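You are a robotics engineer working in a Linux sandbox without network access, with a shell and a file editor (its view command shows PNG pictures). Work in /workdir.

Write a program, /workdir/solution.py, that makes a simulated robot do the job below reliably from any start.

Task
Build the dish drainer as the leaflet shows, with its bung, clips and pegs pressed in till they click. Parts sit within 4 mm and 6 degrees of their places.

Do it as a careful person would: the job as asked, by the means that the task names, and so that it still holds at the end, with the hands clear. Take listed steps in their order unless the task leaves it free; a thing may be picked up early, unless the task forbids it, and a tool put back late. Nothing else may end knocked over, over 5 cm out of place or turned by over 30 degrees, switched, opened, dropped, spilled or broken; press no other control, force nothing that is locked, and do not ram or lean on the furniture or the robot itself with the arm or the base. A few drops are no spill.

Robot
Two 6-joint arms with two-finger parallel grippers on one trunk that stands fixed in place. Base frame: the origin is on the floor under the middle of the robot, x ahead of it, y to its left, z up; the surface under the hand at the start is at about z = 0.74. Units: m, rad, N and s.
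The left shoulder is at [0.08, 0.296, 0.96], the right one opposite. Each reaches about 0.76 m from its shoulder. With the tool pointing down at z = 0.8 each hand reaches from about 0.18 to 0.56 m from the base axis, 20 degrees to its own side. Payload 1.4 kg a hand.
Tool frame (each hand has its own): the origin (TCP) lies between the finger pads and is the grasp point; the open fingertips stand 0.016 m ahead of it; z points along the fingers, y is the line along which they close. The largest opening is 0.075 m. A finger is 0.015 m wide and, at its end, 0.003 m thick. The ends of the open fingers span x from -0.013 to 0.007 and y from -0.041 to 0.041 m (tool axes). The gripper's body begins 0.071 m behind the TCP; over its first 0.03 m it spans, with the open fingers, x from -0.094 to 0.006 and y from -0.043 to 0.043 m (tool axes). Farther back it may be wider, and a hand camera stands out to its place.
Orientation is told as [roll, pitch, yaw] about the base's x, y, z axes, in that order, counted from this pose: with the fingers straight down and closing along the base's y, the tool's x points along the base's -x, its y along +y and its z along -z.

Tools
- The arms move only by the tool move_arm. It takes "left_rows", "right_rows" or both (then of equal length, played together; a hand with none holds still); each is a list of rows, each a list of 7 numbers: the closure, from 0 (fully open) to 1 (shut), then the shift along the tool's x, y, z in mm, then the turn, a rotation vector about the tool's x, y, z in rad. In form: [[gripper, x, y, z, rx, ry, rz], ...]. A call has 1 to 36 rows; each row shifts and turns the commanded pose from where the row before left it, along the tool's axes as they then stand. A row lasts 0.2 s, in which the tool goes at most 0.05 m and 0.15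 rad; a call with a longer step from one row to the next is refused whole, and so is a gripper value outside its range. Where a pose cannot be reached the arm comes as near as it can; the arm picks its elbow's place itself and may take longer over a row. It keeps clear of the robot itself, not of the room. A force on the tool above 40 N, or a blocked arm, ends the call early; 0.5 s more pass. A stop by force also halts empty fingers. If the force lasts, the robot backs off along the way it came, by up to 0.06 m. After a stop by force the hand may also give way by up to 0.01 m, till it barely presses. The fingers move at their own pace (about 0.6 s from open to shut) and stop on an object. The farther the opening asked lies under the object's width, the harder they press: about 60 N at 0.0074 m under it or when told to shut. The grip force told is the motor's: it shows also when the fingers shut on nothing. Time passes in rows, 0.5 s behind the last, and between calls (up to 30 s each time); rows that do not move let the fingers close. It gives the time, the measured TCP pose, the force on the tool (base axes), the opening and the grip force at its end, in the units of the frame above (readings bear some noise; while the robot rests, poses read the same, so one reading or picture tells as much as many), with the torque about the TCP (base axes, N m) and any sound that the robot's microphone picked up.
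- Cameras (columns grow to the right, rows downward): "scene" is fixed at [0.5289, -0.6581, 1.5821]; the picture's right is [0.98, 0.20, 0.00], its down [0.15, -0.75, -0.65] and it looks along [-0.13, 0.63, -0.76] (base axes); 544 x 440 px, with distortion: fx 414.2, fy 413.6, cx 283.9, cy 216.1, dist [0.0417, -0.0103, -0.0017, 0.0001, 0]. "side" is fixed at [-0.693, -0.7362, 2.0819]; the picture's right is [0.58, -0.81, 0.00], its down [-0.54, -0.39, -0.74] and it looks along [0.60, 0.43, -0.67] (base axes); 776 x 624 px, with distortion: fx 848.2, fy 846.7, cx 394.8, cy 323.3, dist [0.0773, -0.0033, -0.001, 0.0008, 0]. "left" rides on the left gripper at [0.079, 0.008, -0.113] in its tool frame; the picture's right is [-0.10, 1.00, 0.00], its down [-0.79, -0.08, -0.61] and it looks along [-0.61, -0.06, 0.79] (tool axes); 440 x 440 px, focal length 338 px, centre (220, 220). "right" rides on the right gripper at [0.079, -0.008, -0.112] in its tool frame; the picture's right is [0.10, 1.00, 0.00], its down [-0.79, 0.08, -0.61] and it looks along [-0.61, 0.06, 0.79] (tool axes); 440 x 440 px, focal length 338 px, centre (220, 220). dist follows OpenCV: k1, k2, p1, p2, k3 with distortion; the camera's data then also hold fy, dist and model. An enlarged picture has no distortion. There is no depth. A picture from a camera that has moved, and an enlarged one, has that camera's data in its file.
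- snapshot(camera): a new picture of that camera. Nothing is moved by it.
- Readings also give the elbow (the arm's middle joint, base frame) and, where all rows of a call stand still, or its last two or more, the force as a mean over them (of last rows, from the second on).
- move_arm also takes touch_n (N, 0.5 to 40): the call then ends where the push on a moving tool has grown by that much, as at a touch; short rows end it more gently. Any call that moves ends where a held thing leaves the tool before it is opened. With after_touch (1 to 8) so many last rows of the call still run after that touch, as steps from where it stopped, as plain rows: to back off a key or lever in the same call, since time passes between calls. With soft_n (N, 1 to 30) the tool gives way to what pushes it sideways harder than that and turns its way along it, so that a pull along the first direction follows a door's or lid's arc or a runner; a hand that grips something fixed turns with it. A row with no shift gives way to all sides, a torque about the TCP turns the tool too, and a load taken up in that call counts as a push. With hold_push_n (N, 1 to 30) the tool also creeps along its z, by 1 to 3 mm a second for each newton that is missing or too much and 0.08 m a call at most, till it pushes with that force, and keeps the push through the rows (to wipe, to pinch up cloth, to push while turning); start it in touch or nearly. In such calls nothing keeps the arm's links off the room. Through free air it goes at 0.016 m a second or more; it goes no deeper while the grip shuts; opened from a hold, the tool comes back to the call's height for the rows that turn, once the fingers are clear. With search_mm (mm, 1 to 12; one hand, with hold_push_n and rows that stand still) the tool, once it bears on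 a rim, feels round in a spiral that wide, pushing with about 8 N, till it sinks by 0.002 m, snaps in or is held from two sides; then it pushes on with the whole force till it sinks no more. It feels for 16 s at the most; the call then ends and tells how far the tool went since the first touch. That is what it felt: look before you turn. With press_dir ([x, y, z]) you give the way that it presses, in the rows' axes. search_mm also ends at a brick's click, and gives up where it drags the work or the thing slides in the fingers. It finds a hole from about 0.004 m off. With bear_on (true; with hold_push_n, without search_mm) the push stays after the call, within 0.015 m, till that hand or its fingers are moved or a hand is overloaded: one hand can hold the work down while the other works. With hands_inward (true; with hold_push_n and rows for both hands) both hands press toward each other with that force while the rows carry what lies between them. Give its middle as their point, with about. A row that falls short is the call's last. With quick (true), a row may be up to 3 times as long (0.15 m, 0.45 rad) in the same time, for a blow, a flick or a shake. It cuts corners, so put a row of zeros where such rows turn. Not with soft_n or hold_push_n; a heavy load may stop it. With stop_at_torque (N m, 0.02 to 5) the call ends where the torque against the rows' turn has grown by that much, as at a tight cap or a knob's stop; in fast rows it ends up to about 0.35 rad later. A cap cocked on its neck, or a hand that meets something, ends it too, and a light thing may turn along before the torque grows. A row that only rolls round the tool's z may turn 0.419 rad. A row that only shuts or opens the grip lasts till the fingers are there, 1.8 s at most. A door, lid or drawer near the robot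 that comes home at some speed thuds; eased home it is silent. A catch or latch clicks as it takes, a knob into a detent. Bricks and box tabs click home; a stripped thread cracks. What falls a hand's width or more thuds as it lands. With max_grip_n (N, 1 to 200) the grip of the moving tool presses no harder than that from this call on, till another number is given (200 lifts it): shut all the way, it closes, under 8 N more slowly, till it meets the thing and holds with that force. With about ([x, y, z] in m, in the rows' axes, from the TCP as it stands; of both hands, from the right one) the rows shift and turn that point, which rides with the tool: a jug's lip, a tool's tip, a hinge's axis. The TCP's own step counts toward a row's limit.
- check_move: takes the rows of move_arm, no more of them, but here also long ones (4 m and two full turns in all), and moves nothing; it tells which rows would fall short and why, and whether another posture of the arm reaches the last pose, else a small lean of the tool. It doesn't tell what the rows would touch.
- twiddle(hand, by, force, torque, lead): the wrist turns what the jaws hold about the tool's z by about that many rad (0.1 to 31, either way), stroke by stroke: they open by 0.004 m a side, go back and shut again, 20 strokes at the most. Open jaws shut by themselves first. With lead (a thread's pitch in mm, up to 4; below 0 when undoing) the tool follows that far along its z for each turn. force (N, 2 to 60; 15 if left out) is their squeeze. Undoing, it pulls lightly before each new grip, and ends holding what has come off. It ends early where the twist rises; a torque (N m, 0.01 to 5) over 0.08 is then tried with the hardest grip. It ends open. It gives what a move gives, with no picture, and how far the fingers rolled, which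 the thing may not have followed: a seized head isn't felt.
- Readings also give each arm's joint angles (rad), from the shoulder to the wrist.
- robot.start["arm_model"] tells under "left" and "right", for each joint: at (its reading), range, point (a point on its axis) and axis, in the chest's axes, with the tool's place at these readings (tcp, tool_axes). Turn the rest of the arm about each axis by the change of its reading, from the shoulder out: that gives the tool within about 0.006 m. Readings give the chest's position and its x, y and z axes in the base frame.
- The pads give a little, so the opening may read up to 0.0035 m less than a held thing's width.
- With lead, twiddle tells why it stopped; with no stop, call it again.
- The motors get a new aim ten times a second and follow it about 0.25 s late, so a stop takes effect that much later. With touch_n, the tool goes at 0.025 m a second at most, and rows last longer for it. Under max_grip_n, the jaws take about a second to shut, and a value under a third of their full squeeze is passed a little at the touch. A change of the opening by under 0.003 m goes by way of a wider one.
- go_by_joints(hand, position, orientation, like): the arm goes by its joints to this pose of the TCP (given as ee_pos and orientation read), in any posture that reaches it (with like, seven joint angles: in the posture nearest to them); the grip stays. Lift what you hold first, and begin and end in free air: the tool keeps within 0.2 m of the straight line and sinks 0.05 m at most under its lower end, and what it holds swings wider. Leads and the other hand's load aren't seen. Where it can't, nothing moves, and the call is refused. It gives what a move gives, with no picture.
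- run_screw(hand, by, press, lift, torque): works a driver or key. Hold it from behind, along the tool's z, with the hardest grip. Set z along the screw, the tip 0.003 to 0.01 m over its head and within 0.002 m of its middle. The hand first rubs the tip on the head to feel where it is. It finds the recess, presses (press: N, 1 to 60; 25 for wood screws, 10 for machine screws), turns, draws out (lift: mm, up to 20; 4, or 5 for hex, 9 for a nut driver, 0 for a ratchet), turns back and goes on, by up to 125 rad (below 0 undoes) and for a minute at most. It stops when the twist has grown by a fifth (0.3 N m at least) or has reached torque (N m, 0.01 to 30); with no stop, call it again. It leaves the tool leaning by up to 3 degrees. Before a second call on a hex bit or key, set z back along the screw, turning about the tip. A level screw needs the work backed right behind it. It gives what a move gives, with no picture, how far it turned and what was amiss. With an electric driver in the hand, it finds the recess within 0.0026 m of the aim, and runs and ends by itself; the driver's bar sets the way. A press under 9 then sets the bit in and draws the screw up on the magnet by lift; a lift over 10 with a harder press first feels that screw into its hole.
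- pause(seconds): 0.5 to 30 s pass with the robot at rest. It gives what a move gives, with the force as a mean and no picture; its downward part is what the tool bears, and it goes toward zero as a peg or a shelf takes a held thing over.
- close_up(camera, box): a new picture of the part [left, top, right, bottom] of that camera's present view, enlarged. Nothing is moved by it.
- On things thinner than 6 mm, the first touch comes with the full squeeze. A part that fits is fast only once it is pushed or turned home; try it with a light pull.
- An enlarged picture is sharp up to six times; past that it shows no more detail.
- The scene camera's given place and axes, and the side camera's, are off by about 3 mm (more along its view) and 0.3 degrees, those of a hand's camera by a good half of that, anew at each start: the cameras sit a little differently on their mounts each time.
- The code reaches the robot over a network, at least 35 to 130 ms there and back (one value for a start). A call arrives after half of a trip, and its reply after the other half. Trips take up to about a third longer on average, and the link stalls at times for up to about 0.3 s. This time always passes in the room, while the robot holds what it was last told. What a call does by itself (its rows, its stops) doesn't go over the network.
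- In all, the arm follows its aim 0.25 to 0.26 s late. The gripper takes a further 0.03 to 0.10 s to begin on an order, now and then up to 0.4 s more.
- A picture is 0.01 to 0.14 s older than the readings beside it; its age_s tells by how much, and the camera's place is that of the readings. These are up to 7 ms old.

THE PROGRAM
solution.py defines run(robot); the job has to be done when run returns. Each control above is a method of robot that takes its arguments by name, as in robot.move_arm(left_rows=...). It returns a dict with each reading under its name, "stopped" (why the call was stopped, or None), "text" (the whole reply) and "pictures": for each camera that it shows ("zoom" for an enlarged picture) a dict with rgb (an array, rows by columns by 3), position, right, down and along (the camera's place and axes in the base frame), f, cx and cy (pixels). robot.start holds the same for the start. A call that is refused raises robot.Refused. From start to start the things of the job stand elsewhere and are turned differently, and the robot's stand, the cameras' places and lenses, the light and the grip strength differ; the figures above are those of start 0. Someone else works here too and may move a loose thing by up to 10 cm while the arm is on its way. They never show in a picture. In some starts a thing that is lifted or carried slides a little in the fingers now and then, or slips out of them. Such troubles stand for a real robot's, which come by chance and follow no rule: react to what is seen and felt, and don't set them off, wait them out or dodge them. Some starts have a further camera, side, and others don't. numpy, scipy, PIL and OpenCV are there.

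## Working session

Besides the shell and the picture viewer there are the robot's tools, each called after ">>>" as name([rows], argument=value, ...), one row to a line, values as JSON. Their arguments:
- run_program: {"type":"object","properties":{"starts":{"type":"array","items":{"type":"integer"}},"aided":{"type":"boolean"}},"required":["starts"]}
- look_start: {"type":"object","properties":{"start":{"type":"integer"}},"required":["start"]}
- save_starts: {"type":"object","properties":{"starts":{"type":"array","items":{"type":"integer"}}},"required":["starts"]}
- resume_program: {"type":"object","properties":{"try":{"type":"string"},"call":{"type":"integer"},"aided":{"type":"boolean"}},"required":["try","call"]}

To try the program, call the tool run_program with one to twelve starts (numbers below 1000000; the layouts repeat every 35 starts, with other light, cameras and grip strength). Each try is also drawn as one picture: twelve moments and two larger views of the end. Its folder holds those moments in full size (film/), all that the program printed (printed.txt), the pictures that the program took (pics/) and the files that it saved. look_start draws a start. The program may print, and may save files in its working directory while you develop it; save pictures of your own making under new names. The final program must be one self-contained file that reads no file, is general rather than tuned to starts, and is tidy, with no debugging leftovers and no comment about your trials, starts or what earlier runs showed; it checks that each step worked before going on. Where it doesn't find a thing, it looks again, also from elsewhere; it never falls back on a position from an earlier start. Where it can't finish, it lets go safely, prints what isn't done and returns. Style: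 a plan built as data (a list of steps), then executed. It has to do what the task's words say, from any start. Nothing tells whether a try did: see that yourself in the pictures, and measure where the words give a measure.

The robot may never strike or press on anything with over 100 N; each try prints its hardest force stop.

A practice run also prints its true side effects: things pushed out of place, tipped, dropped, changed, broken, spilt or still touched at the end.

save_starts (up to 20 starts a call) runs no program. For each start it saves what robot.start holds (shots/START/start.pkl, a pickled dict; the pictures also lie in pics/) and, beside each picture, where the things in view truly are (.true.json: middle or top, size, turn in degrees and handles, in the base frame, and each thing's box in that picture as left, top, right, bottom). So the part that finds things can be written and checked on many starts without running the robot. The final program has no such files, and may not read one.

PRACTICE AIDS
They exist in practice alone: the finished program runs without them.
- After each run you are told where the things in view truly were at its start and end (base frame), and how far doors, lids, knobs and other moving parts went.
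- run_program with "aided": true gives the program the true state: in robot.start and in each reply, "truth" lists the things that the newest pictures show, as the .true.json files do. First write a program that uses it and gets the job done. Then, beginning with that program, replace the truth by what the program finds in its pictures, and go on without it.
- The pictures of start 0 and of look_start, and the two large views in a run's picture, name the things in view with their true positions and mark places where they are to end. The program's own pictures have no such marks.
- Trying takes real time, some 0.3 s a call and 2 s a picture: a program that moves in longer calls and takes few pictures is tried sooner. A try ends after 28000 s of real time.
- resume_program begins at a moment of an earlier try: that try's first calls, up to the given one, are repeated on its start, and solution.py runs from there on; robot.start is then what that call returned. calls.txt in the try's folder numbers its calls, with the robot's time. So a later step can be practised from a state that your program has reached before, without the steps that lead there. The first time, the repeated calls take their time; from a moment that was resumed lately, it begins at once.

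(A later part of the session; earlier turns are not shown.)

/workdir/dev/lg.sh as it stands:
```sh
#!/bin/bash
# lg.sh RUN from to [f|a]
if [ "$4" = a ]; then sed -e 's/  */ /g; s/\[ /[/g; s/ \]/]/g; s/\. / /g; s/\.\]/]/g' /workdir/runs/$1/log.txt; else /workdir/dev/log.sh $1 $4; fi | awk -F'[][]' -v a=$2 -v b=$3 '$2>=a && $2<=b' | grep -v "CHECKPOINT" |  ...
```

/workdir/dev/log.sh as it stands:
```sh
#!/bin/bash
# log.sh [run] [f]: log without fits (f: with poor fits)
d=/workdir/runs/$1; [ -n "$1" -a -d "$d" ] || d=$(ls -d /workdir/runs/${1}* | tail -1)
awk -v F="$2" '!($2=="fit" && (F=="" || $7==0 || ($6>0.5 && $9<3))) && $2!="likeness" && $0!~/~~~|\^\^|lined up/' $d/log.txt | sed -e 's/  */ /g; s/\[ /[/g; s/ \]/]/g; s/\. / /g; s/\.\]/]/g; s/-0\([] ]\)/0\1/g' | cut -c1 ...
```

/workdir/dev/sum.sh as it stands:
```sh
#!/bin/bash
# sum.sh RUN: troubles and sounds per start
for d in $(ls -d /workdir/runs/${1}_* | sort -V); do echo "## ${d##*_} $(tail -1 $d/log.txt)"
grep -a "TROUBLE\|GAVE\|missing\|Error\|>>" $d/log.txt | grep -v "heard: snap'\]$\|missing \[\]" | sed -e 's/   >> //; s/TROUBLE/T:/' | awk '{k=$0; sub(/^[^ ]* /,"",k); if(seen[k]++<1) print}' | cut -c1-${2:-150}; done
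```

>>> run_program(starts=[1,2,3,6,8,17,18,22])

```text
start 1: the program ran to its end; ended at 789 s after 541 calls; force stops 0; side effects: none; picture: runs/026_start1/film.png
truly, at the start (base frame, m): rack side middle [0.428, -0.201, 0.808], turned -85.0 degrees; rack side middle [0.433, -0.266, 0.808], turned -85.0 degrees; rack rod middle [0.246, 0.445, 0.761], turned -88.0 degrees; rack rod middle [0.186, 0.411, 0.746], turned -90.0 degrees; rack rod middle [0.326, 0.448, 0.761], turned -88.0 degrees; rack rod middle [0.365, 0.449, 0.761], turned -88.0 degrees; rack rod middle [0.406, 0.451, 0.761], turned -88.0 degrees; rack rod middle [0.446, 0.452, 0.761], turned -88.0 degrees; rack rod middle [0.575, 0.446, 0.75], turned 153.0 degrees; cutlery pot middle [0.256, -0.25, 0.79], turned 167.0 degrees; pot divider middle [0.279, -0.339, 0.798], turned -85.0 degrees; drain bung middle [0.27, -0.044, 0.752], turned 44.0 degrees; long clip middle [0.202, 0.216, 0.749], turned 156.0 degrees; handle clip middle [0.276, 0.19, 0.765], turned -10.0 degrees; long clip middle [0.245, 0.067, 0.749], turned 11.0 degrees; handle clip middle [0.183, 0.066, 0.765], turned 33.0 degrees
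truly, at the end (base frame, m): rack side middle [0.41, -0.02, 0.805], turned -90.0 degrees; rack side middle [0.409, 0.191, 0.805], turned -90.0 degrees; rack rod middle [0.358, 0.086, 0.787], turned 90.0 degrees; rack rod middle [0.439, 0.086, 0.857], turned 90.0 degrees; rack rod middle [0.41, 0.085, 0.787], turned 90.0 degrees; rack rod middle [0.384, 0.085, 0.787], turned 90.0 degrees; rack rod middle [0.332, 0.085, 0.787], turned 90.0 degrees; rack rod middle [0.488, 0.086, 0.857], turned 90.0 degrees; rack rod middle [0.463, 0.086, 0.857], turned 90.0 degrees; cutlery pot middle [0.256, -0.25, 0.79], turned 167.0 degrees; pot divider middle [0.279, -0.339, 0.798], turned -85.0 degrees; drain bung middle [0.365, 0.085, 0.758], turned 66.0 degrees; long clip middle [0.371, 0.191, 0.795], turned 90.0 degrees; handle clip middle [0.464, -0.02, 0.881], turned -90.0 degrees; long clip middle [0.372, -0.02, 0.795], turned 90.0 degrees; handle clip middle [0.183, 0.066, 0.765], turned 33.0 degrees

start 2: the program ran to its end; ended at 1216 s after 821 calls; force stops 0; side effects: none; picture: runs/026_start2/film.png
truly, at the start (base frame, m): rack side middle [0.479, -0.203, 0.808], turned -91.0 degrees; rack side middle [0.478, -0.268, 0.808], turned -91.0 degrees; rack rod middle [0.275, 0.415, 0.761], turned -90.0 degrees; rack rod middle [0.23, 0.48, 0.746], turned 93.0 degrees; rack rod middle [0.355, 0.415, 0.761], turned -90.0 degrees; rack rod middle [0.576, 0.406, 0.746], turned -88.0 degrees; rack rod middle [0.435, 0.415, 0.761], turned -90.0 degrees; rack rod middle [0.475, 0.415, 0.761], turned -90.0 degrees; rack rod middle [0.515, 0.415, 0.761], turned -90.0 degrees; cutlery pot middle [0.304, -0.413, 0.787], turned 23.0 degrees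; pot divider middle [0.317, -0.325, 0.798], turned -91.0 degrees; drain bung middle [0.294, -0.079, 0.752], turned -88.0 degrees; long clip middle [0.225, 0.161, 0.749], turned -14.0 degrees; handle clip middle [0.298, 0.253, 0.765], turned 46.0 degrees; long clip middle [0.288, 0.045, 0.749], turned -166.0 degrees; handle clip middle [0.301, 0.148, 0.765], turned 101.0 degrees
truly, at the end (base frame, m): rack side middle [0.46, -0.02, 0.805], turned -90.0 degrees; rack side middle [0.459, 0.19, 0.805], turned -90.0 degrees; rack rod middle [0.435, 0.086, 0.787], turned 90.0 degrees; rack rod middle [0.514, 0.085, 0.857], turned -90.0 degrees; rack rod middle [0.46, 0.085, 0.787], turned 90.0 degrees; rack rod middle [0.489, 0.085, 0.857], turned -90.0 degrees; rack rod middle [0.409, 0.085, 0.787], turned 90.0 degrees; rack rod middle [0.382, 0.085, 0.787], turned 90.0 degrees; rack rod middle [0.537, 0.085, 0.857], turned 90.0 degrees; cutlery pot middle [0.459, 0.231, 0.787], turned -90.0 degrees; pot divider middle [0.459, 0.231, 0.799], turned 90.0 degrees; drain bung middle [0.415, 0.085, 0.758], turned -58.0 degrees; long clip middle [0.421, 0.19, 0.795], turned 90.0 degrees; handle clip middle [0.513, 0.19, 0.881], turned 90.0 degrees; long clip middle [0.422, -0.02, 0.795], turned 90.0 degrees; handle clip middle [0.514, -0.02, 0.881], turned -90.0 degrees

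start 3: the program ran to its end; ended at 833 s after 574 calls; force stops 0; side effects: none; picture: runs/026_start3/film.png
truly, at the start (base frame, m): rack side middle [0.54, -0.215, 0.808], turned -90.0 degrees; rack side middle [0.54, -0.28, 0.808], turned -90.0 degrees; rack rod middle [0.48, 0.402, 0.761], turned -94.0 degrees; rack rod middle [0.52, 0.4, 0.761], turned -94.0 degrees; rack rod middle [0.56, 0.397, 0.761], turned -94.0 degrees; rack rod middle [0.599, 0.394, 0.761], turned -94.0 degrees; rack rod middle [0.375, 0.373, 0.746], turned 87.0 degrees; rack rod middle [0.68, 0.388, 0.761], turned -94.0 degrees; rack rod middle [0.72, 0.385, 0.761], turned -94.0 degrees; cutlery pot middle [0.362, -0.468, 0.782], turned 21.0 degrees; pot divider middle [0.38, -0.34, 0.798], turned -90.0 degrees; drain bung middle [0.691, -0.279, 0.752], turned -23.0 degrees; long clip middle [0.341, 0.121, 0.749], turned 11.0 degrees; handle clip middle [0.399, 0.096, 0.765], turned 2.0 degrees; long clip middle [0.412, -0.094, 0.749], turned 179.0 degrees; handle clip middle [0.383, 0.002, 0.765], turned 124.0 degrees
truly, at the end (base frame, m): rack side middle [0.559, 0.14, 0.805], turned -90.0 degrees; rack side middle [0.558, -0.071, 0.805], turned -90.0 degrees; rack rod middle [0.56, 0.034, 0.787], turned 90.0 degrees; rack rod middle [0.52, 0.4, 0.761], turned -94.0 degrees; rack rod middle [0.56, 0.397, 0.761], turned -94.0 degrees; rack rod middle [0.599, 0.394, 0.761], turned -94.0 degrees; rack rod middle [0.375, 0.373, 0.746], turned 87.0 degrees; rack rod middle [0.68, 0.388, 0.761], turned -94.0 degrees; rack rod middle [0.72, 0.385, 0.761], turned -94.0 degrees; cutlery pot middle [0.362, -0.468, 0.782], turned 21.0 degrees; pot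 divider middle [0.379, -0.34, 0.798], turned -90.0 degrees; drain bung middle [0.514, 0.035, 0.758], turned -53.0 degrees; long clip middle [0.341, 0.121, 0.749], turned 11.0 degrees; handle clip middle [0.399, 0.096, 0.765], turned 2.0 degrees; long clip middle [0.412, -0.094, 0.749], turned 179.0 degrees; handle clip middle [0.383, 0.002, 0.765], turned 124.0 degrees

start 6: the program ran to its end; ended at 509 s after 336 calls; force stops 0; side effects: none; picture: runs/026_start6/film.png
truly, at the start (base frame, m): rack side middle [0.39, -0.215, 0.808], turned -90.0 degrees; rack side middle [0.39, -0.28, 0.808], turned -90.0 degrees; rack rod middle [0.238, 0.386, 0.761], turned -97.0 degrees; rack rod middle [0.187, 0.447, 0.746], turned -89.0 degrees; rack rod middle [0.317, 0.376, 0.761], turned -97.0 degrees; rack rod middle [0.367, 0.448, 0.761], turned -101.0 degrees; rack rod middle [0.396, 0.365, 0.761], turned -97.0 degrees; rack rod middle [0.436, 0.36, 0.761], turned -97.0 degrees; rack rod middle [0.557, 0.397, 0.75], turned 53.0 degrees; cutlery pot middle [0.351, -0.47, 0.782], turned 117.0 degrees; pot divider middle [0.23, -0.34, 0.798], turned -90.0 degrees; drain bung middle [0.258, -0.151, 0.752], turned -161.0 degrees; long clip middle [0.243, 0.185, 0.749], turned -16.0 degrees; handle clip middle [0.241, -0.038, 0.765], turned -3.0 degrees; long clip middle [0.191, -0.099, 0.749], turned -21.0 degrees; handle clip middle [0.254, 0.068, 0.765], turned 153.0 degrees
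truly, at the end (base frame, m): rack side middle [0.41, -0.07, 0.805], turned -90.0 degrees; rack side middle [0.409, 0.14, 0.805], turned -90.0 degrees; rack rod middle [0.238, 0.386, 0.761], turned -97.0 degrees; rack rod middle [0.187, 0.447, 0.746], turned -89.0 degrees; rack rod middle [0.359, 0.035, 0.787], turned 90.0 degrees; rack rod middle [0.367, 0.448, 0.761], turned -101.0 degrees; rack rod middle [0.411, 0.035, 0.787], turned 90.0 degrees; rack rod middle [0.332, 0.035, 0.787], turned 90.0 degrees; rack rod middle [0.384, 0.034, 0.787], turned -90.0 degrees; cutlery pot middle [0.351, -0.47, 0.782], turned 117.0 degrees; pot divider middle [0.23, -0.342, 0.798], turned -89.0 degrees; drain bung middle [0.365, 0.035, 0.758], turned -57.0 degrees; long clip middle [0.372, -0.07, 0.795], turned -90.0 degrees; handle clip middle [0.241, -0.038, 0.765], turned -3.0 degrees; long clip middle [0.191, -0.099, 0.749], turned -21.0 degrees; handle clip middle [0.254, 0.068, 0.765], turned 153.0 degrees

start 8: the program ran to its end; ended at 476 s after 319 calls; force stops 0; side effects: none; picture: runs/026_start8/film.png
truly, at the start (base frame, m): rack side middle [0.519, -0.27, 0.808], turned -91.0 degrees; rack side middle [0.518, -0.335, 0.808], turned -91.0 degrees; rack rod middle [0.326, 0.325, 0.746], turned -89.0 degrees; rack rod middle [0.435, 0.297, 0.761], turned -77.0 degrees; rack rod middle [0.474, 0.306, 0.761], turned -77.0 degrees; rack rod middle [0.511, 0.315, 0.761], turned -77.0 degrees; rack rod middle [0.552, 0.324, 0.761], turned -77.0 degrees; rack rod middle [0.59, 0.333, 0.761], turned -77.0 degrees; rack rod middle [0.629, 0.342, 0.761], turned -77.0 degrees; cutlery pot middle [0.73, -0.479, 0.782], turned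 17.0 degrees; pot divider middle [0.357, -0.391, 0.798], turned -91.0 degrees; drain bung middle [0.687, -0.27, 0.752], turned 88.0 degrees; long clip middle [0.374, 0.035, 0.749], turned 63.0 degrees; handle clip middle [0.355, -0.066, 0.765], turned -47.0 degrees; long clip middle [0.519, -0.22, 0.749], turned 90.0 degrees; handle clip middle [0.413, -0.119, 0.765], turned -179.0 degrees
truly, at the end (base frame, m): rack side middle [0.559, 0.09, 0.805], turned -90.0 degrees; rack side middle [0.559, -0.12, 0.805], turned -90.0 degrees; rack rod middle [0.326, 0.325, 0.746], turned -89.0 degrees; rack rod middle [0.561, -0.016, 0.787], turned -90.0 degrees; rack rod middle [0.534, -0.015, 0.787], turned -90.0 degrees; rack rod middle [0.508, -0.015, 0.787], turned -90.0 degrees; rack rod middle [0.552, 0.324, 0.761], turned -77.0 degrees; rack rod middle [0.591, 0.333, 0.761], turned -77.0 degrees; rack rod middle [0.63, 0.342, 0.761], turned -77.0 degrees; cutlery pot middle [0.73, -0.479, 0.782], turned 17.0 degrees; pot divider middle [0.356, -0.391, 0.798], turned -91.0 degrees; drain bung middle [0.515, -0.015, 0.758], turned 110.0 degrees; long clip middle [0.374, 0.035, 0.749], turned 63.0 degrees; handle clip middle [0.355, -0.066, 0.765], turned -47.0 degrees; long clip middle [0.519, -0.22, 0.749], turned 90.0 degrees; handle clip middle [0.413, -0.119, 0.765], turned -179.0 degrees

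start 17: the program ran to its end; ended at 174 s after 119 calls; force stops 0; side effects: none; picture: runs/026_start17/film.png
truly, at the start (base frame, m): rack side middle [0.383, -0.338, 0.808], turned -92.0 degrees; rack side middle [0.381, -0.403, 0.808], turned -92.0 degrees; rack rod middle [0.226, 0.265, 0.761], turned -90.0 degrees; rack rod middle [0.181, 0.312, 0.746], turned 90.0 degrees; rack rod middle [0.306, 0.265, 0.761], turned -90.0 degrees; rack rod middle [0.344, 0.265, 0.761], turned -90.0 degrees; rack rod middle [0.63, 0.337, 0.746], turned -63.0 degrees; rack rod middle [0.426, 0.265, 0.761], turned -90.0 degrees; rack rod middle [0.466, 0.265, 0.761], turned -90.0 degrees; cutlery pot middle [0.198, -0.129, 0.782], turned -7.0 degrees; pot divider middle [0.219, -0.458, 0.798], turned -92.0 degrees; drain bung middle [0.251, -0.241, 0.752], turned 167.0 degrees; long clip middle [0.193, 0.052, 0.749], turned 1.0 degrees; handle clip middle [0.243, 0.065, 0.765], turned -4.0 degrees; long clip middle [0.226, -0.047, 0.749], turned -91.0 degrees; handle clip middle [0.264, -0.13, 0.765], turned -13.0 degrees
truly, at the end (base frame, m): rack side middle [0.383, -0.338, 0.808], turned -92.0 degrees; rack side middle [0.381, -0.403, 0.808], turned -92.0 degrees; rack rod middle [0.226, 0.265, 0.761], turned -90.0 degrees; rack rod middle [0.181, 0.312, 0.746], turned 90.0 degrees; rack rod middle [0.306, 0.265, 0.761], turned -90.0 degrees; rack rod middle [0.344, 0.265, 0.761], turned -90.0 degrees; rack rod middle [0.63, 0.337, 0.746], turned -63.0 degrees; rack rod middle [0.426, 0.265, 0.761], turned -90.0 degrees; rack rod middle [0.466, 0.265, 0.761], turned -90.0 degrees; cutlery pot middle [0.198, -0.129, 0.782], turned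 -7.0 degrees; pot divider middle [0.219, -0.458, 0.798], turned -92.0 degrees; drain bung middle [0.185, -0.26, 0.752], turned 176.0 degrees; long clip middle [0.193, 0.052, 0.749], turned 1.0 degrees; handle clip middle [0.243, 0.065, 0.765], turned -4.0 degrees; long clip middle [0.226, -0.047, 0.749], turned -91.0 degrees; handle clip middle [0.264, -0.13, 0.765], turned -13.0 degrees

start 18: the program ran to its end; ended at 1353 s after 955 calls; force stops 0; side effects: none; picture: runs/026_start18/film.png
truly, at the start (base frame, m): rack side middle [0.513, -0.103, 0.808], turned -96.0 degrees; rack side middle [0.506, -0.168, 0.808], turned -96.0 degrees; rack rod middle [0.309, 0.482, 0.761], turned -90.0 degrees; rack rod middle [0.349, 0.482, 0.761], turned -90.0 degrees; rack rod middle [0.389, 0.482, 0.761], turned -90.0 degrees; rack rod middle [0.427, 0.482, 0.761], turned -90.0 degrees; rack rod middle [0.469, 0.482, 0.761], turned -90.0 degrees; rack rod middle [0.693, 0.516, 0.746], turned -74.0 degrees; rack rod middle [0.549, 0.482, 0.761], turned -90.0 degrees; cutlery pot middle [0.482, -0.37, 0.782], turned 38.0 degrees; pot divider middle [0.341, -0.21, 0.798], turned -96.0 degrees; drain bung middle [0.338, 0.019, 0.752], turned 155.0 degrees; long clip middle [0.283, 0.055, 0.749], turned 10.0 degrees; handle clip middle [0.324, 0.281, 0.765], turned 175.0 degrees; long clip middle [0.271, -0.119, 0.749], turned -1.0 degrees; handle clip middle [0.353, 0.16, 0.765], turned -16.0 degrees
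truly, at the end (base frame, m): rack side middle [0.51, 0.239, 0.805], turned -90.0 degrees; rack side middle [0.51, 0.03, 0.805], turned -90.0 degrees; rack rod middle [0.511, 0.133, 0.787], turned 90.0 degrees; rack rod middle [0.485, 0.133, 0.787], turned 90.0 degrees; rack rod middle [0.459, 0.133, 0.787], turned 90.0 degrees; rack rod middle [0.432, 0.134, 0.787], turned 90.0 degrees; rack rod middle [0.588, 0.135, 0.857], turned 90.0 degrees; rack rod middle [0.54, 0.135, 0.857], turned -90.0 degrees; rack rod middle [0.563, 0.135, 0.857], turned 90.0 degrees; cutlery pot middle [0.51, 0.28, 0.787], turned -90.0 degrees; pot divider middle [0.51, 0.279, 0.799], turned -90.0 degrees; drain bung middle [0.465, 0.135, 0.758], turned -17.0 degrees; long clip middle [0.472, 0.03, 0.795], turned 90.0 degrees; handle clip middle [0.564, 0.237, 0.881], turned 90.0 degrees; long clip middle [0.472, 0.239, 0.795], turned 90.0 degrees; handle clip middle [0.564, 0.03, 0.881], turned 90.0 degrees

start 22: the program ran to its end; ended at 1171 s after 802 calls; force stops 0; side effects: none; picture: runs/026_start22/film.png
truly, at the start (base frame, m): rack side middle [0.548, -0.193, 0.808], turned -86.0 degrees; rack side middle [0.552, -0.258, 0.808], turned -86.0 degrees; rack rod middle [0.348, 0.358, 0.761], turned -91.0 degrees; rack rod middle [0.388, 0.357, 0.761], turned -91.0 degrees; rack rod middle [0.428, 0.357, 0.761], turned -91.0 degrees; rack rod middle [0.466, 0.356, 0.761], turned -91.0 degrees; rack rod middle [0.508, 0.356, 0.761], turned -91.0 degrees; rack rod middle [0.548, 0.355, 0.761], turned -91.0 degrees; rack rod middle [0.758, 0.322, 0.746], turned 64.0 degrees; cutlery pot middle [0.35, -0.213, 0.79], turned 24.0 degrees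; pot divider middle [0.397, -0.329, 0.798], turned -86.0 degrees; drain bung middle [0.378, -0.11, 0.752], turned -168.0 degrees; long clip middle [0.337, 0.118, 0.749], turned -8.0 degrees; handle clip middle [0.421, 0.152, 0.765], turned -1.0 degrees; long clip middle [0.368, -0.01, 0.749], turned 0.0 degrees; handle clip middle [0.422, -0.009, 0.765], turned 21.0 degrees
truly, at the end (base frame, m): rack side middle [0.56, -0.071, 0.805], turned -90.0 degrees; rack side middle [0.56, 0.14, 0.805], turned -90.0 degrees; rack rod middle [0.56, 0.034, 0.787], turned 90.0 degrees; rack rod middle [0.535, 0.034, 0.787], turned 90.0 degrees; rack rod middle [0.508, 0.034, 0.787], turned 90.0 degrees; rack rod middle [0.482, 0.034, 0.787], turned 90.0 degrees; rack rod middle [0.638, 0.035, 0.857], turned 90.0 degrees; rack rod middle [0.613, 0.035, 0.857], turned 90.0 degrees; rack rod middle [0.589, 0.035, 0.857], turned 90.0 degrees; cutlery pot middle [0.56, 0.18, 0.787], turned 90.0 degrees; pot divider middle [0.56, 0.179, 0.799], turned -89.0 degrees; drain bung middle [0.515, 0.035, 0.758], turned -147.0 degrees; long clip middle [0.522, 0.14, 0.795], turned 90.0 degrees; handle clip middle [0.614, 0.14, 0.881], turned 90.0 degrees; long clip middle [0.522, -0.07, 0.795], turned -90.0 degrees; handle clip middle [0.614, -0.071, 0.881], turned -90.0 degrees
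```

```bash
cd /workdir; dev/sum.sh 026; grep -a UNDONE runs/026*/log.txt | cut -c1-120
```

```text
## start1 [541] real time 1242 cpu 96
[539] T: no handle clip is within reach
[541] GAVE UP no handle clip is within reach
## start2 [821] real time 1987 cpu 134
[418] T: the rod is not where it was
## start3 [574] real time 1323 cpu 135
[84] T: the bung is not where it was
[101] T: the bung is not gripped
[238] T: the side is not between the fingers
[322] missing ['side1']
[322] T: no side is within reach
[507] T: the rod is not where it was
[572] GAVE UP the rod is not where it was
## start6 [336] real time 912 cpu 163
[212] T: the rod has to be taken another way
[334] T: no long clip is within reach
[336] GAVE UP no long clip is within reach
## start8 [319] real time 753 cpu 82
[268] T: the rod is not where it was
[318] GAVE UP the rod is not where it was
## start17 [119] real time 277 cpu 37
[88] missing ['long_clip1']
[92] T: the bung is not where it was
[101] ["right hand out of reach, approached as far as the arm can: row 11 (row 11: the arm would meet the robot's body; short by 0.006 m and 0.017 rad
[101] T: the right arm was stopped on its way
[105] ["right hand out of reach, approached as far as the arm can: row 12 (row 12: the arm would meet the robot's body; short by 0.005 m and 0.017 rad
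[109] ["right hand out of reach, approached as far as the arm can: row 12 (row 12: the arm would meet the robot's body; short by 0.008 m and 0.017 rad
[113] ["right hand out of reach, approached as far as the arm can: row 12 (row 12: the arm would meet the robot's body; short by 0.009 m and 0.017 rad
[117] GAVE UP the right arm was stopped on its way
## start18 [955] real time 2325 cpu 135
[817] T: no way to seat the divider as it is held
[907] T: the divider does not go in
## start22 [802] real time 1915 cpu 106
runs/026_start1/log.txt:[541] UNDONE ['handle clip', 'peg', 'peg', 'peg', 'peg', 'pot', 'divider']
runs/026_start17/log.txt:[119] UNDONE ['bung', 'side', 'side', 'rod', 'rod', 'rod', 'rod', 'long clip', 'long clip', 'ro
runs/026_start18/log.txt:[955] UNDONE []
runs/026_start2/log.txt:[821] UNDONE []
runs/026_start22/log.txt:[802] UNDONE []
runs/026_start3/log.txt:[574] UNDONE ['rod', 'rod', 'rod', 'long clip', 'long clip', 'rod', 'rod', 'rod', 'handle clip',
runs/026_start6/log.txt:[336] UNDONE ['long clip', 'rod', 'rod', 'rod', 'handle clip', 'handle clip', 'peg', 'peg', 'peg
runs/026_start8/log.txt:[319] UNDONE ['rod', 'long clip', 'long clip', 'rod', 'rod', 'rod', 'handle clip', 'handle clip'
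```

View /workdir/runs/026_start18/film.png

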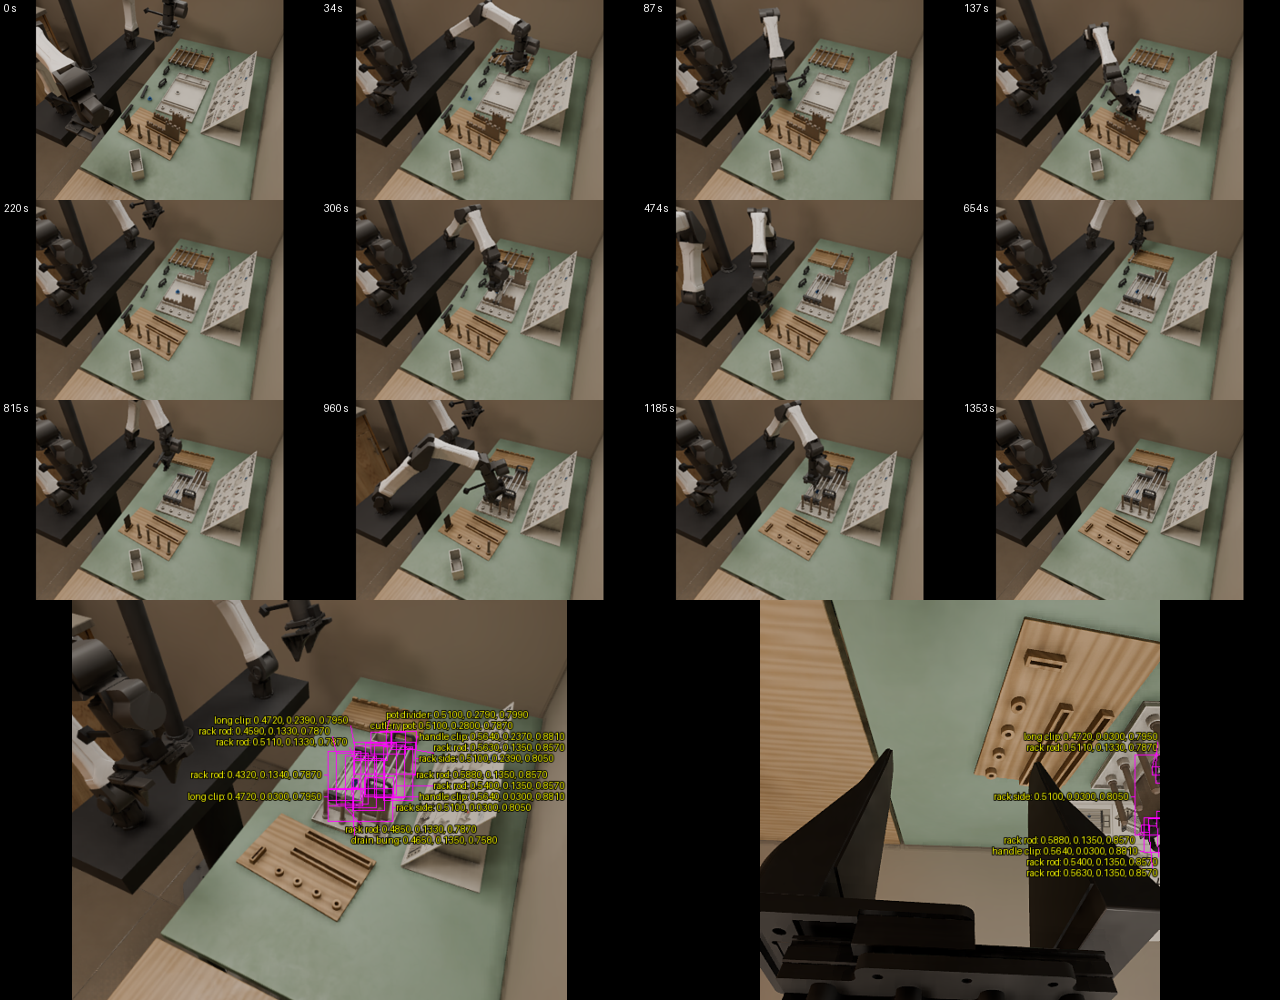

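```bash
cd /workdir; dev/lg.sh 026_start3 70 330 | cut -c1-130 | head -150
```

```text
[74] line up [-2.9 1.7 3.2] [0.3 0.5 -0.1]
[76] down [-0.9 0.7 1.6] [0.1 0.1 -0.2]
[78] home? True 1.9 2.8 [-0.5 1.3 2.1] [0.2 0.4 -0.3]
[81] left True 2.2 1.0 [0.1 0.7 0.7] [0.6 -0.2 1]
[81] ===== bung0 right cost 3.0 [0 0 20] lean 40 
[84] TROUBLE the bung is not where it was
[91] missing []
[91] ===== bung0 right cost 4.9 [0 0 20] lean 50 
[97] at grip [1.2 1.4 1.7] [0.7 -0.1 0.4] short 0.0
[99] at grip [-2.1 0.2 -1.2] [0.4 -0.3 0.5] short 0.0
[100] closed gap 24.3 50.9 [-2.5 0 -1] [0.2 -0.2 0.1]
[101] TROUBLE the bung is not gripped
[108] missing []
[108] ===== bung0 right cost 4.8 [0 0 20] lean 50 
[114] at grip [-2.9 0.6 0.9] [0.3 -0.4 0] short 0.0
[116] at grip [-2.4 -0.7 -1.5] [0.5 -0.1 0.2] short 0.0
[118] at grip [-0.7 -1.2 -0.8] [0.7 0 0.4] short 0.0
[119] closed gap 10.6 51.4 [1 -0.2 -0.3] [0.4 0.2 0.4]
[121] in hand [-0.3 0 0] [0 -0.1 0] gap 10.6
[128] line up [2.6 -1.1 14.7] [0.3 -0.2 -0.2]
[131] line up [-0.4 -0.6 13.1] [0.1 0.1 0.2]
[133] down [-0.7 -0.9 2.6] [-0.6 0 -0.3]
[134] >> ['heard: snap']
[134] push 8 [-1.3 -0.7 -1.7] [-0.4 0.1 -0.3]
[139] left True 0.2 0.5 [0 -0.2 0.5] [0.1 -0.1 0]
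[139] ===== side0 right cost 16.1 [30 0 94] lean 40 relay
[145] at grip [-0.1 1.3 -0.3] [-0.5 0 -0.7] short 0.0
[146] closed gap 7.3 51.2 [-0.2 0.9 -0.2] [-0.5 0 -0.7]
[148] in hand [0.1 -0.1 0.3] [0.5 0.2 0] gap 7.3
[154] line up [-1.7 -2.5 26.3] [-0.2 0.2 0.4]
[157] line up [-1.6 -1.8 26.1] [-0.4 0.4 0.1]
[160] line up [-0.8 -0.1 26.2] [0 0.3 -0.2]
[162] down [-1.6 0.7 -1.2] [-0.2 0.2 0.4]
[165] home? True 1.0 0.4 [-0.3 0.5 0.3] [-0.2 0 0.3]
[169] left True 0.5 -0.1 [0 -0.4 -0.2] [-0.1 0.1 -0.1]
[169] ===== side0 left cost 12.5 [72 0 97] lean 60 
[176] at grip [-2.3 -1.5 -1.4] [0.4 -0.2 -0.1] short 0.0
[178] at grip [-2.2 -0.2 -0.8] [0.2 -0.1 0] short 0.0
[179] closed gap 7.7 50.7 [-1.8 -0.2 -0.4] [0.2 -0.2 -0.1]
[181] in hand [1.6 0 0.5] [-0.1 0.1 0.1] gap 7.7
[187] line up [1.5 5.4 28.2] [0.4 0 0.2]
[190] line up [0.2 -0.1 29] [0.1 0.1 0.2]
[192] down [17.6 -8.1 21.2] [-1.5 -3.8 0.1]
[195] in hand [1.6 0 1.5] [-0.2 -0.2 -0.1] gap 7.7
[200] line up [-1.4 -1.4 27.1] [-7.9 1.5 -0.1]
[202] rest [-0.3 -2.6 25.3] [-7.9 0.7 0.2]
[203] drawn [1.8 2.8 26.1] [-8.1 0.9 0.8]
[204] righted [2.8 1.1 24.5] [-0.4 -0.5 0.8]
[205] down [13.2 -4.4 20.1] [-0.6 -3 0.2]
[208] in hand [-0.2 0 0.7] [-0.1 -5 -0.2] gap 7.7
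[213] line up [-4.2 1.5 22.2] [8.3 1.8 -0.4]
[216] line up [-3.5 1.6 26.2] [8.1 2.4 0]
[219] line up [-1.8 0.2 26.8] [7.8 1.3 -0.1]
[221] rest [-1.7 0.7 17.6] [8 1.3 -0.2]
[222] drawn [-0.4 -1.3 18] [8.1 1.6 -0.6]
[223] righted [-1.5 -1.2 9.3] [0.1 0.8 -0.6]
[224] down [-1.7 1.1 0.8] [-0.3 0.6 -0.2]
[227] home? True 1.5 1.9 [-1.2 0.7 1.3] [-0.4 0.4 -0.1]
[231] left True 2.5 2.6 [-1.6 0.6 1] [0.1 1 -0.9]
[231] ===== side1 right cost 1.9 [30 0 75] lean 50 
[238] TROUBLE the side is not between the fingers
[273] missing []
[273] ===== side1 right cost 1.9 [30 0 75] lean 50 
[280] TROUBLE the side is not between the fingers
[322] missing ['side1']
[322] TROUBLE no side is within reach
```

```bash
cd /workdir; dev/lg.sh 026_start3 231 242 a | cut -c1-130; echo; dev/lg.sh 026_start3 495 575 a| cut -c1-130 | grep -v "likeness" | head -70; echo;  dev/lg.sh 026_start8 262 280 a| cut -c1-130 | head -40
```

```text
[231] fit 167 scene tray0 0.73 418 sur 0.2 e0.44 [-0 0 0] [-0 0 0]
[231] fit 168 scene side0 0.80 500 sur 4.8 e0.76 [-0.5 -0.6 2] [-0.4 -0.1 1.5]
[231] left True 2.5 2.6 [-1.6 0.6 1] [0.1 1 -0.9]
[231] ===== side1 right cost 1.9 [30 0 75] lean 50 
[235] fit 169 right side1 0.86 500 sur 1.6 e0.52 [-0.8 -1.3 -0.4] [-0.2 0 1.6]
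[238] fit 170 right side1 0.28 500 sur 2.0 e0.22 [0.8 2.9 0.5] [0.3 0 0.2]
[238] fit 171 right side1 0.33 500 sur 1.3 e0.28 [-3 5.6 2.2] [4.1 0.6 1]
[238] TROUBLE the side is not between the fingers
[240] fit 172 scene holder0 0.70 500 sur 1.0 e0.22 [-0.1 0 0] [0 0 0]
[240] fit 173 scene side1 0.10 500 sur 1.6 e0.05 [-0.1 -0.8 0.3] [0.9 0.5 0.2]
[240] fit 174 scene side1 0.06 500 sur 1.0 e0.04 [-0.3 0.1 -0.1] [-0.3 -0.8 -0.1]
[241] fit 175 scene cradle0 0.72 500 sur 0.4 e0.63 [0 -0 -0] [0 0 -0]
[242] fit 176 side holder0 0.60 500 sur 1.2 e0.18 [-0 -0.1 0.3] [-0 -0 0]
[242] fit 177 side side1 0.08 500 sur 1.0 e0.01 [0 -0.7 -0.1] [0.1 -0.4 0.2]
[242] fit 178 side side1 0.14 500 sur 1.9 e0.04 [0.1 -0.3 0] [-1.7 -0.4 0.3]

[496] down [-1.1 -1.5 -1.8] [0 0.1 -0.1]
[498] fit 353 left tray0 0.75 344 sur 1.2 e0.57 [-1.4 -0.5 -1.3] [-0.1 0.2 -0.1]
[498] fit 354 left side1 0.80 153 sur 1.2 e0.62 [0.4 -0.3 -0.3] [-0 -0 0.1]
[498] fit 355 left side0 0.00 0 sur 0.0 e0.00 [0 0 0] [0 0 0]
[498] fit 356 left rod5 0.39 346 sur 0.6 e0.42 [0 0.1 0.5] [0.1 -0 0]
[498] fit 357 left rod5 0.40 346 sur 0.3 e0.39 [0 -0.2 1.1] [0.4 -0 0]
[499] fit 358 scene tray0 0.65 451 sur 1.3 e0.61 [-0.1 -0 -0] [0 -0 -0]
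[499] fit 359 scene side1 0.00 0 sur 0.0 e0.00 [0 0 0] [0 0 0]
[499] fit 360 scene side0 0.79 500 sur 0.3 e0.72 [0 -0 -0] [0 -0 0]
[499] fit 361 scene rod5 0.53 104 sur 0.5 e0.39 [0.1 -0.2 0.2] [-0.1 0 -0]
[499] home? True 0.9 0.2 [-0.3 -0.9 -0.1] [0.1 0.2 -0]
[502] fit 362 left tray0 0.78 437 sur 0.4 e0.48 [-0.2 -0.3 -0] [-0 0 -0.1]
[502] fit 363 left side1 0.75 292 sur 0.9 e0.64 [0.2 0.1 -0.1] [-0.1 0 0.1]
[502] fit 364 left side0 0.00 0 sur 0.0 e0.00 [0 0 0] [0 0 0]
[502] fit 365 left rod5 0.50 500 sur 0.1 e0.50 [0.1 -0 -0.1] [-0.2 -0 0.1]
[502] fit 366 left rod5 0.49 497 sur 1.5 e0.49 [0.2 -3.1 0.5] [1.1 -0 0.1]
[503] fit 367 scene tray0 0.65 499 sur 1.3 e0.65 [-0.1 -0 -0] [0 -0 -0]
[503] fit 368 scene side1 0.77 263 sur 0.8 e0.67 [-0 -0.1 -0] [0.1 0 -0]
[503] fit 369 scene side0 0.80 500 sur 0.3 e0.73 [0 -0 -0] [0 -0 0]
[503] fit 370 scene rod5 0.48 197 sur 0.9 e0.40 [-0.1 -0.9 -0.4] [0.1 -0 -0.2]
[503] fit 371 scene rod5 0.51 139 sur 1.2 e0.40 [3.6 -1.9 0.8] [-1.6 -0 1.6]
[503] left True 0.6 0.6 [0.1 -0.6 0.2] [0.2 0 0.1]
[503] ===== rod6 left cost 1.5 [0 0 1] lean 0 
[507] fit 372 left rod6 0.37 500 sur 1.0 e0.41 [-0.5 -1.8 1.1] [-0.8 0.1 0.1]
[507] fit 373 left rod6 0.38 500 sur 2.5 e0.44 [-0.5 -3.7 2.2] [0.6 -0 -0]
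[507] TROUBLE the rod is not where it was
[510] fit 374 scene holder0 0.71 500 sur 0.4 e0.24 [-0 0 0] [0 0 0]
[511] fit 375 scene cradle0 0.70 500 sur 0.2 e0.60 [0 -0 -0] [0 0 0]
[511] fit 376 scene rod6 0.05 426 sur 0.5 e0.00 [0.4 0.2 -0.1] [-0 0 -0]
[511] fit 377 scene rod6 0.06 444 sur 0.4 e0.00 [0.3 -0.2 -0] [0 -0 0]
[512] fit 378 side holder0 0.60 500 sur 0.8 e0.24 [-0 -0 0.1] [-0 -0 0]
[513] fit 379 side cradle0 0.60 500 sur 0.3 e0.58 [-0 0 0] [-0 -0 0]
[513] fit 380 side rod6 0.09 500 sur 1.6 e0.00 [-0.2 -8.8 0.1] [0.5 -0 0.1]
[513] fit 381 side rod6 0.08 500 sur 1.7 e0.00 [-0.2 -9.4 0] [0.4 0 0.1]
[515] fit 382 scene rod6 0.42 500 sur 0.8 e0.82 [0.6 1.5 -0.2] [0.3 -0 1.2]
[515] missing []
[515] ===== rod6 left cost 1.5 [0 0 1] lean 0 
[519] fit 383 left rod6 0.37 500 sur 2.5 e0.43 [-0.3 -3.7 2.3] [0.8 -0.3 0.1]
[519] fit 384 left rod6 0.43 500 sur 3.3 e0.40 [-0.6 -5.3 -5.8] [-2.8 -0 0.2]
[519] TROUBLE the rod is not where it was
[522] fit 385 scene holder0 0.71 500 sur 0.4 e0.26 [-0 0 0] [0 0 0]
[523] fit 386 scene cradle0 0.71 500 sur 0.3 e0.63 [0 -0 0] [0 0 0]
[523] fit 387 scene rod6 0.06 428 sur 0.5 e0.00 [0.4 -0.3 -0.1] [-0 0 -0]
[523] fit 388 scene rod6 0.06 446 sur 0.4 e0.00 [0.3 0.1 -0] [-0 -0 -0]
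[524] fit 389 side holder0 0.61 500 sur 0.7 e0.25 [-0 0 0] [0 -0 0]
[525] fit 390 side cradle0 0.59 500 sur 0.3 e0.56 [-0 0 0] [-0 -0 0]
[525] fit 391 side rod6 0.07 500 sur 1.1 e0.00 [-0.2 -6.1 0] [0.3 -0 0.1]
[525] fit 392 side rod6 0.08 500 sur 1.7 e0.00 [-0.2 -9.3 0] [0.4 0 0.1]
[527] fit 393 scene rod6 0.42 500 sur 2.9 e0.78 [0.6 1.4 -0.1] [0.3 -0.6 1.2]
[527] missing []
[527] ===== rod6 left cost 1.5 [0 0 1] lean 0 
[531] fit 394 left rod6 0.37 500 sur 2.8 e0.43 [-0.3 -1.1 0.7] [-1.1 -0.1 0.1]
[531] fit 395 left rod6 0.37 500 sur 0.4 e0.43 [-0.3 -1 -0] [-1.5 0 0.2]
[531] TROUBLE the rod is not where it was
[534] fit 396 scene holder0 0.72 500 sur 0.3 e0.25 [-0 0 0] [0 0 0]
[535] fit 397 scene cradle0 0.70 500 sur 0.2 e0.61 [0 -0 -0] [0 0 -0]
[535] fit 398 scene rod6 0.06 428 sur 0.5 e0.00 [0.4 -0 -0.1] [0 0 0]
[535] fit 399 scene rod6 0.06 446 sur 0.3 e0.00 [0.3 0.2 -0] [-0 -0 -0]
[536] fit 400 side holder0 0.60 500 sur 0.7 e0.25 [-0 0 0] [0 -0 0]
[537] fit 401 side cradle0 0.59 500 sur 0.2 e0.58 [-0 0 0] [-0 -0 0]
[537] fit 402 side rod6 0.09 500 sur 1.6 e0.00 [-0.2 -9 0.1] [0.5 -0 0.1]
[537] fit 403 side rod6 0.08 500 sur 1.7 e0.00 [-0.2 -9.4 0] [0.4 0 0.1]
[539] fit 404 scene rod6 0.42 500 sur 0.6 e0.73 [0.9 1.1 1.1] [0.1 0 1.2]
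[539] missing []
[539] ===== rod6 left cost 1.5 [0 0 1] lean 0 
[543] fit 405 left rod6 0.37 500 sur 1.1 e0.43 [-0.5 -1.8 1.1] [-0.8 0.1 0.1]
[543] fit 406 left rod6 0.38 500 sur 2.6 e0.45 [-0.4 -1.3 4.7] [0.8 -0.5 0]
[543] TROUBLE the rod is not where it was
[546] fit 407 scene holder0 0.72 500 sur 0.3 e0.27 [-0 0 0] [0 0 0]
[547] fit 408 scene cradle0 0.70 500 sur 0.2 e0.59 [0 -0 -0] [0 0 -0]

[263] fit 265 left tray0 0.68 340 sur 0.2 e0.33 [0.2 -0.1 0.3] [-0 -0 -0]
[263] fit 266 left side1 0.48 374 sur 0.3 e0.50 [0 -0.1 -0.1] [-0 0 0]
[263] fit 267 left side0 0.00 0 sur 0.0 e0.00 [0 0 0] [0 0 0]
[263] fit 268 left rod2 0.60 450 sur 0.1 e0.47 [0 0.2 0.1] [0 0 0.1]
[264] fit 269 scene tray0 0.80 499 sur 0.3 e0.72 [0 -0 -0] [0 0 -0]
[264] fit 270 scene side1 0.82 500 sur 0.3 e0.81 [0 0 -0] [-0 0 -0]
[264] fit 271 scene side0 0.77 500 sur 0.4 e0.67 [0 -0 -0] [-0 0 -0]
[264] fit 272 scene rod2 0.73 424 sur 0.8 e0.51 [-0.1 -0.5 0.1] [-0 -0 -0]
[264] left True 0.5 0.2 [-0.1 -0.4 0.1] [-0 -0 0.1]
[264] ===== rod6 left cost 1.5 [0 0 1] lean 0 
[268] fit 273 left rod6 0.36 500 sur 0.4 e0.47 [0.1 0.6 0.4] [0.2 -0 0.2]
[268] fit 274 left rod6 0.45 197 sur 3.9 e0.30 [1.2 6.7 -8.5] [-5.9 -0 -0.2]
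[268] TROUBLE the rod is not where it was
[270] fit 275 scene holder0 0.79 500 sur 1.4 e0.48 [-0.1 0.1 0.1] [0 -0.1 0]
[271] fit 276 scene cradle0 0.62 500 sur 1.3 e0.41 [0.2 -0 -0] [0.1 0 -0]
[271] fit 277 scene rod6 0.11 392 sur 2.1 e0.01 [0.8 10.7 -0] [-0.5 -0 0.1]
[271] fit 278 scene rod6 0.12 398 sur 2.2 e0.05 [0.8 8.9 0] [-1.2 -0 0.2]
[271] fit 279 scene rod6 0.12 405 sur 2.0 e0.00 [0.7 10.3 0] [-0.5 0 0.1]
[271] fit 280 scene rod6 0.11 399 sur 1.9 e0.00 [0.7 9.9 0.1] [-0.6 0 0.1]
[272] fit 281 side holder0 0.50 500 sur 1.0 e0.11 [-0.1 0.3 0.4] [0.1 0.1 0]
[273] fit 282 side cradle0 0.63 500 sur 4.1 e0.57 [-0.2 2.9 0.1] [0.1 0.1 0]
[273] fit 283 side rod6 0.04 500 sur 0.1 e0.00 [-0 0 0] [-0 0 0]
[273] fit 284 side rod6 0.04 500 sur 0.1 e0.00 [-0 0 -0] [-0 -0 -0]
[273] fit 285 side rod6 0.04 500 sur 0.3 e0.00 [-0.2 0.2 -0] [-0 -0 0]
[273] fit 286 side rod6 0.04 500 sur 0.4 e0.00 [-0.3 -0.4 -0.1] [-0.1 -0 0]
[275] fit 287 scene rod6 0.70 484 sur 0.6 e0.82 [0.2 -0.1 0.4] [0.2 0 0.8]
[275] likeness 0.37
[275] missing []
[275] ===== rod6 left cost 1.5 [0 0 1] lean 0 
[278] fit 288 left rod6 0.38 500 sur 1.4 e0.50 [0.6 1.4 0.4] [-0.1 -0.1 0.1]
[278] fit 289 left rod6 0.46 225 sur 2.2 e0.30 [1.7 -1.8 -7.4] [-8.3 -0.7 -0.4]
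[278] TROUBLE the rod is not where it was
[280] fit 290 scene holder0 0.79 500 sur 0.7 e0.48 [-0.1 0 0] [-0 -0 0]
```

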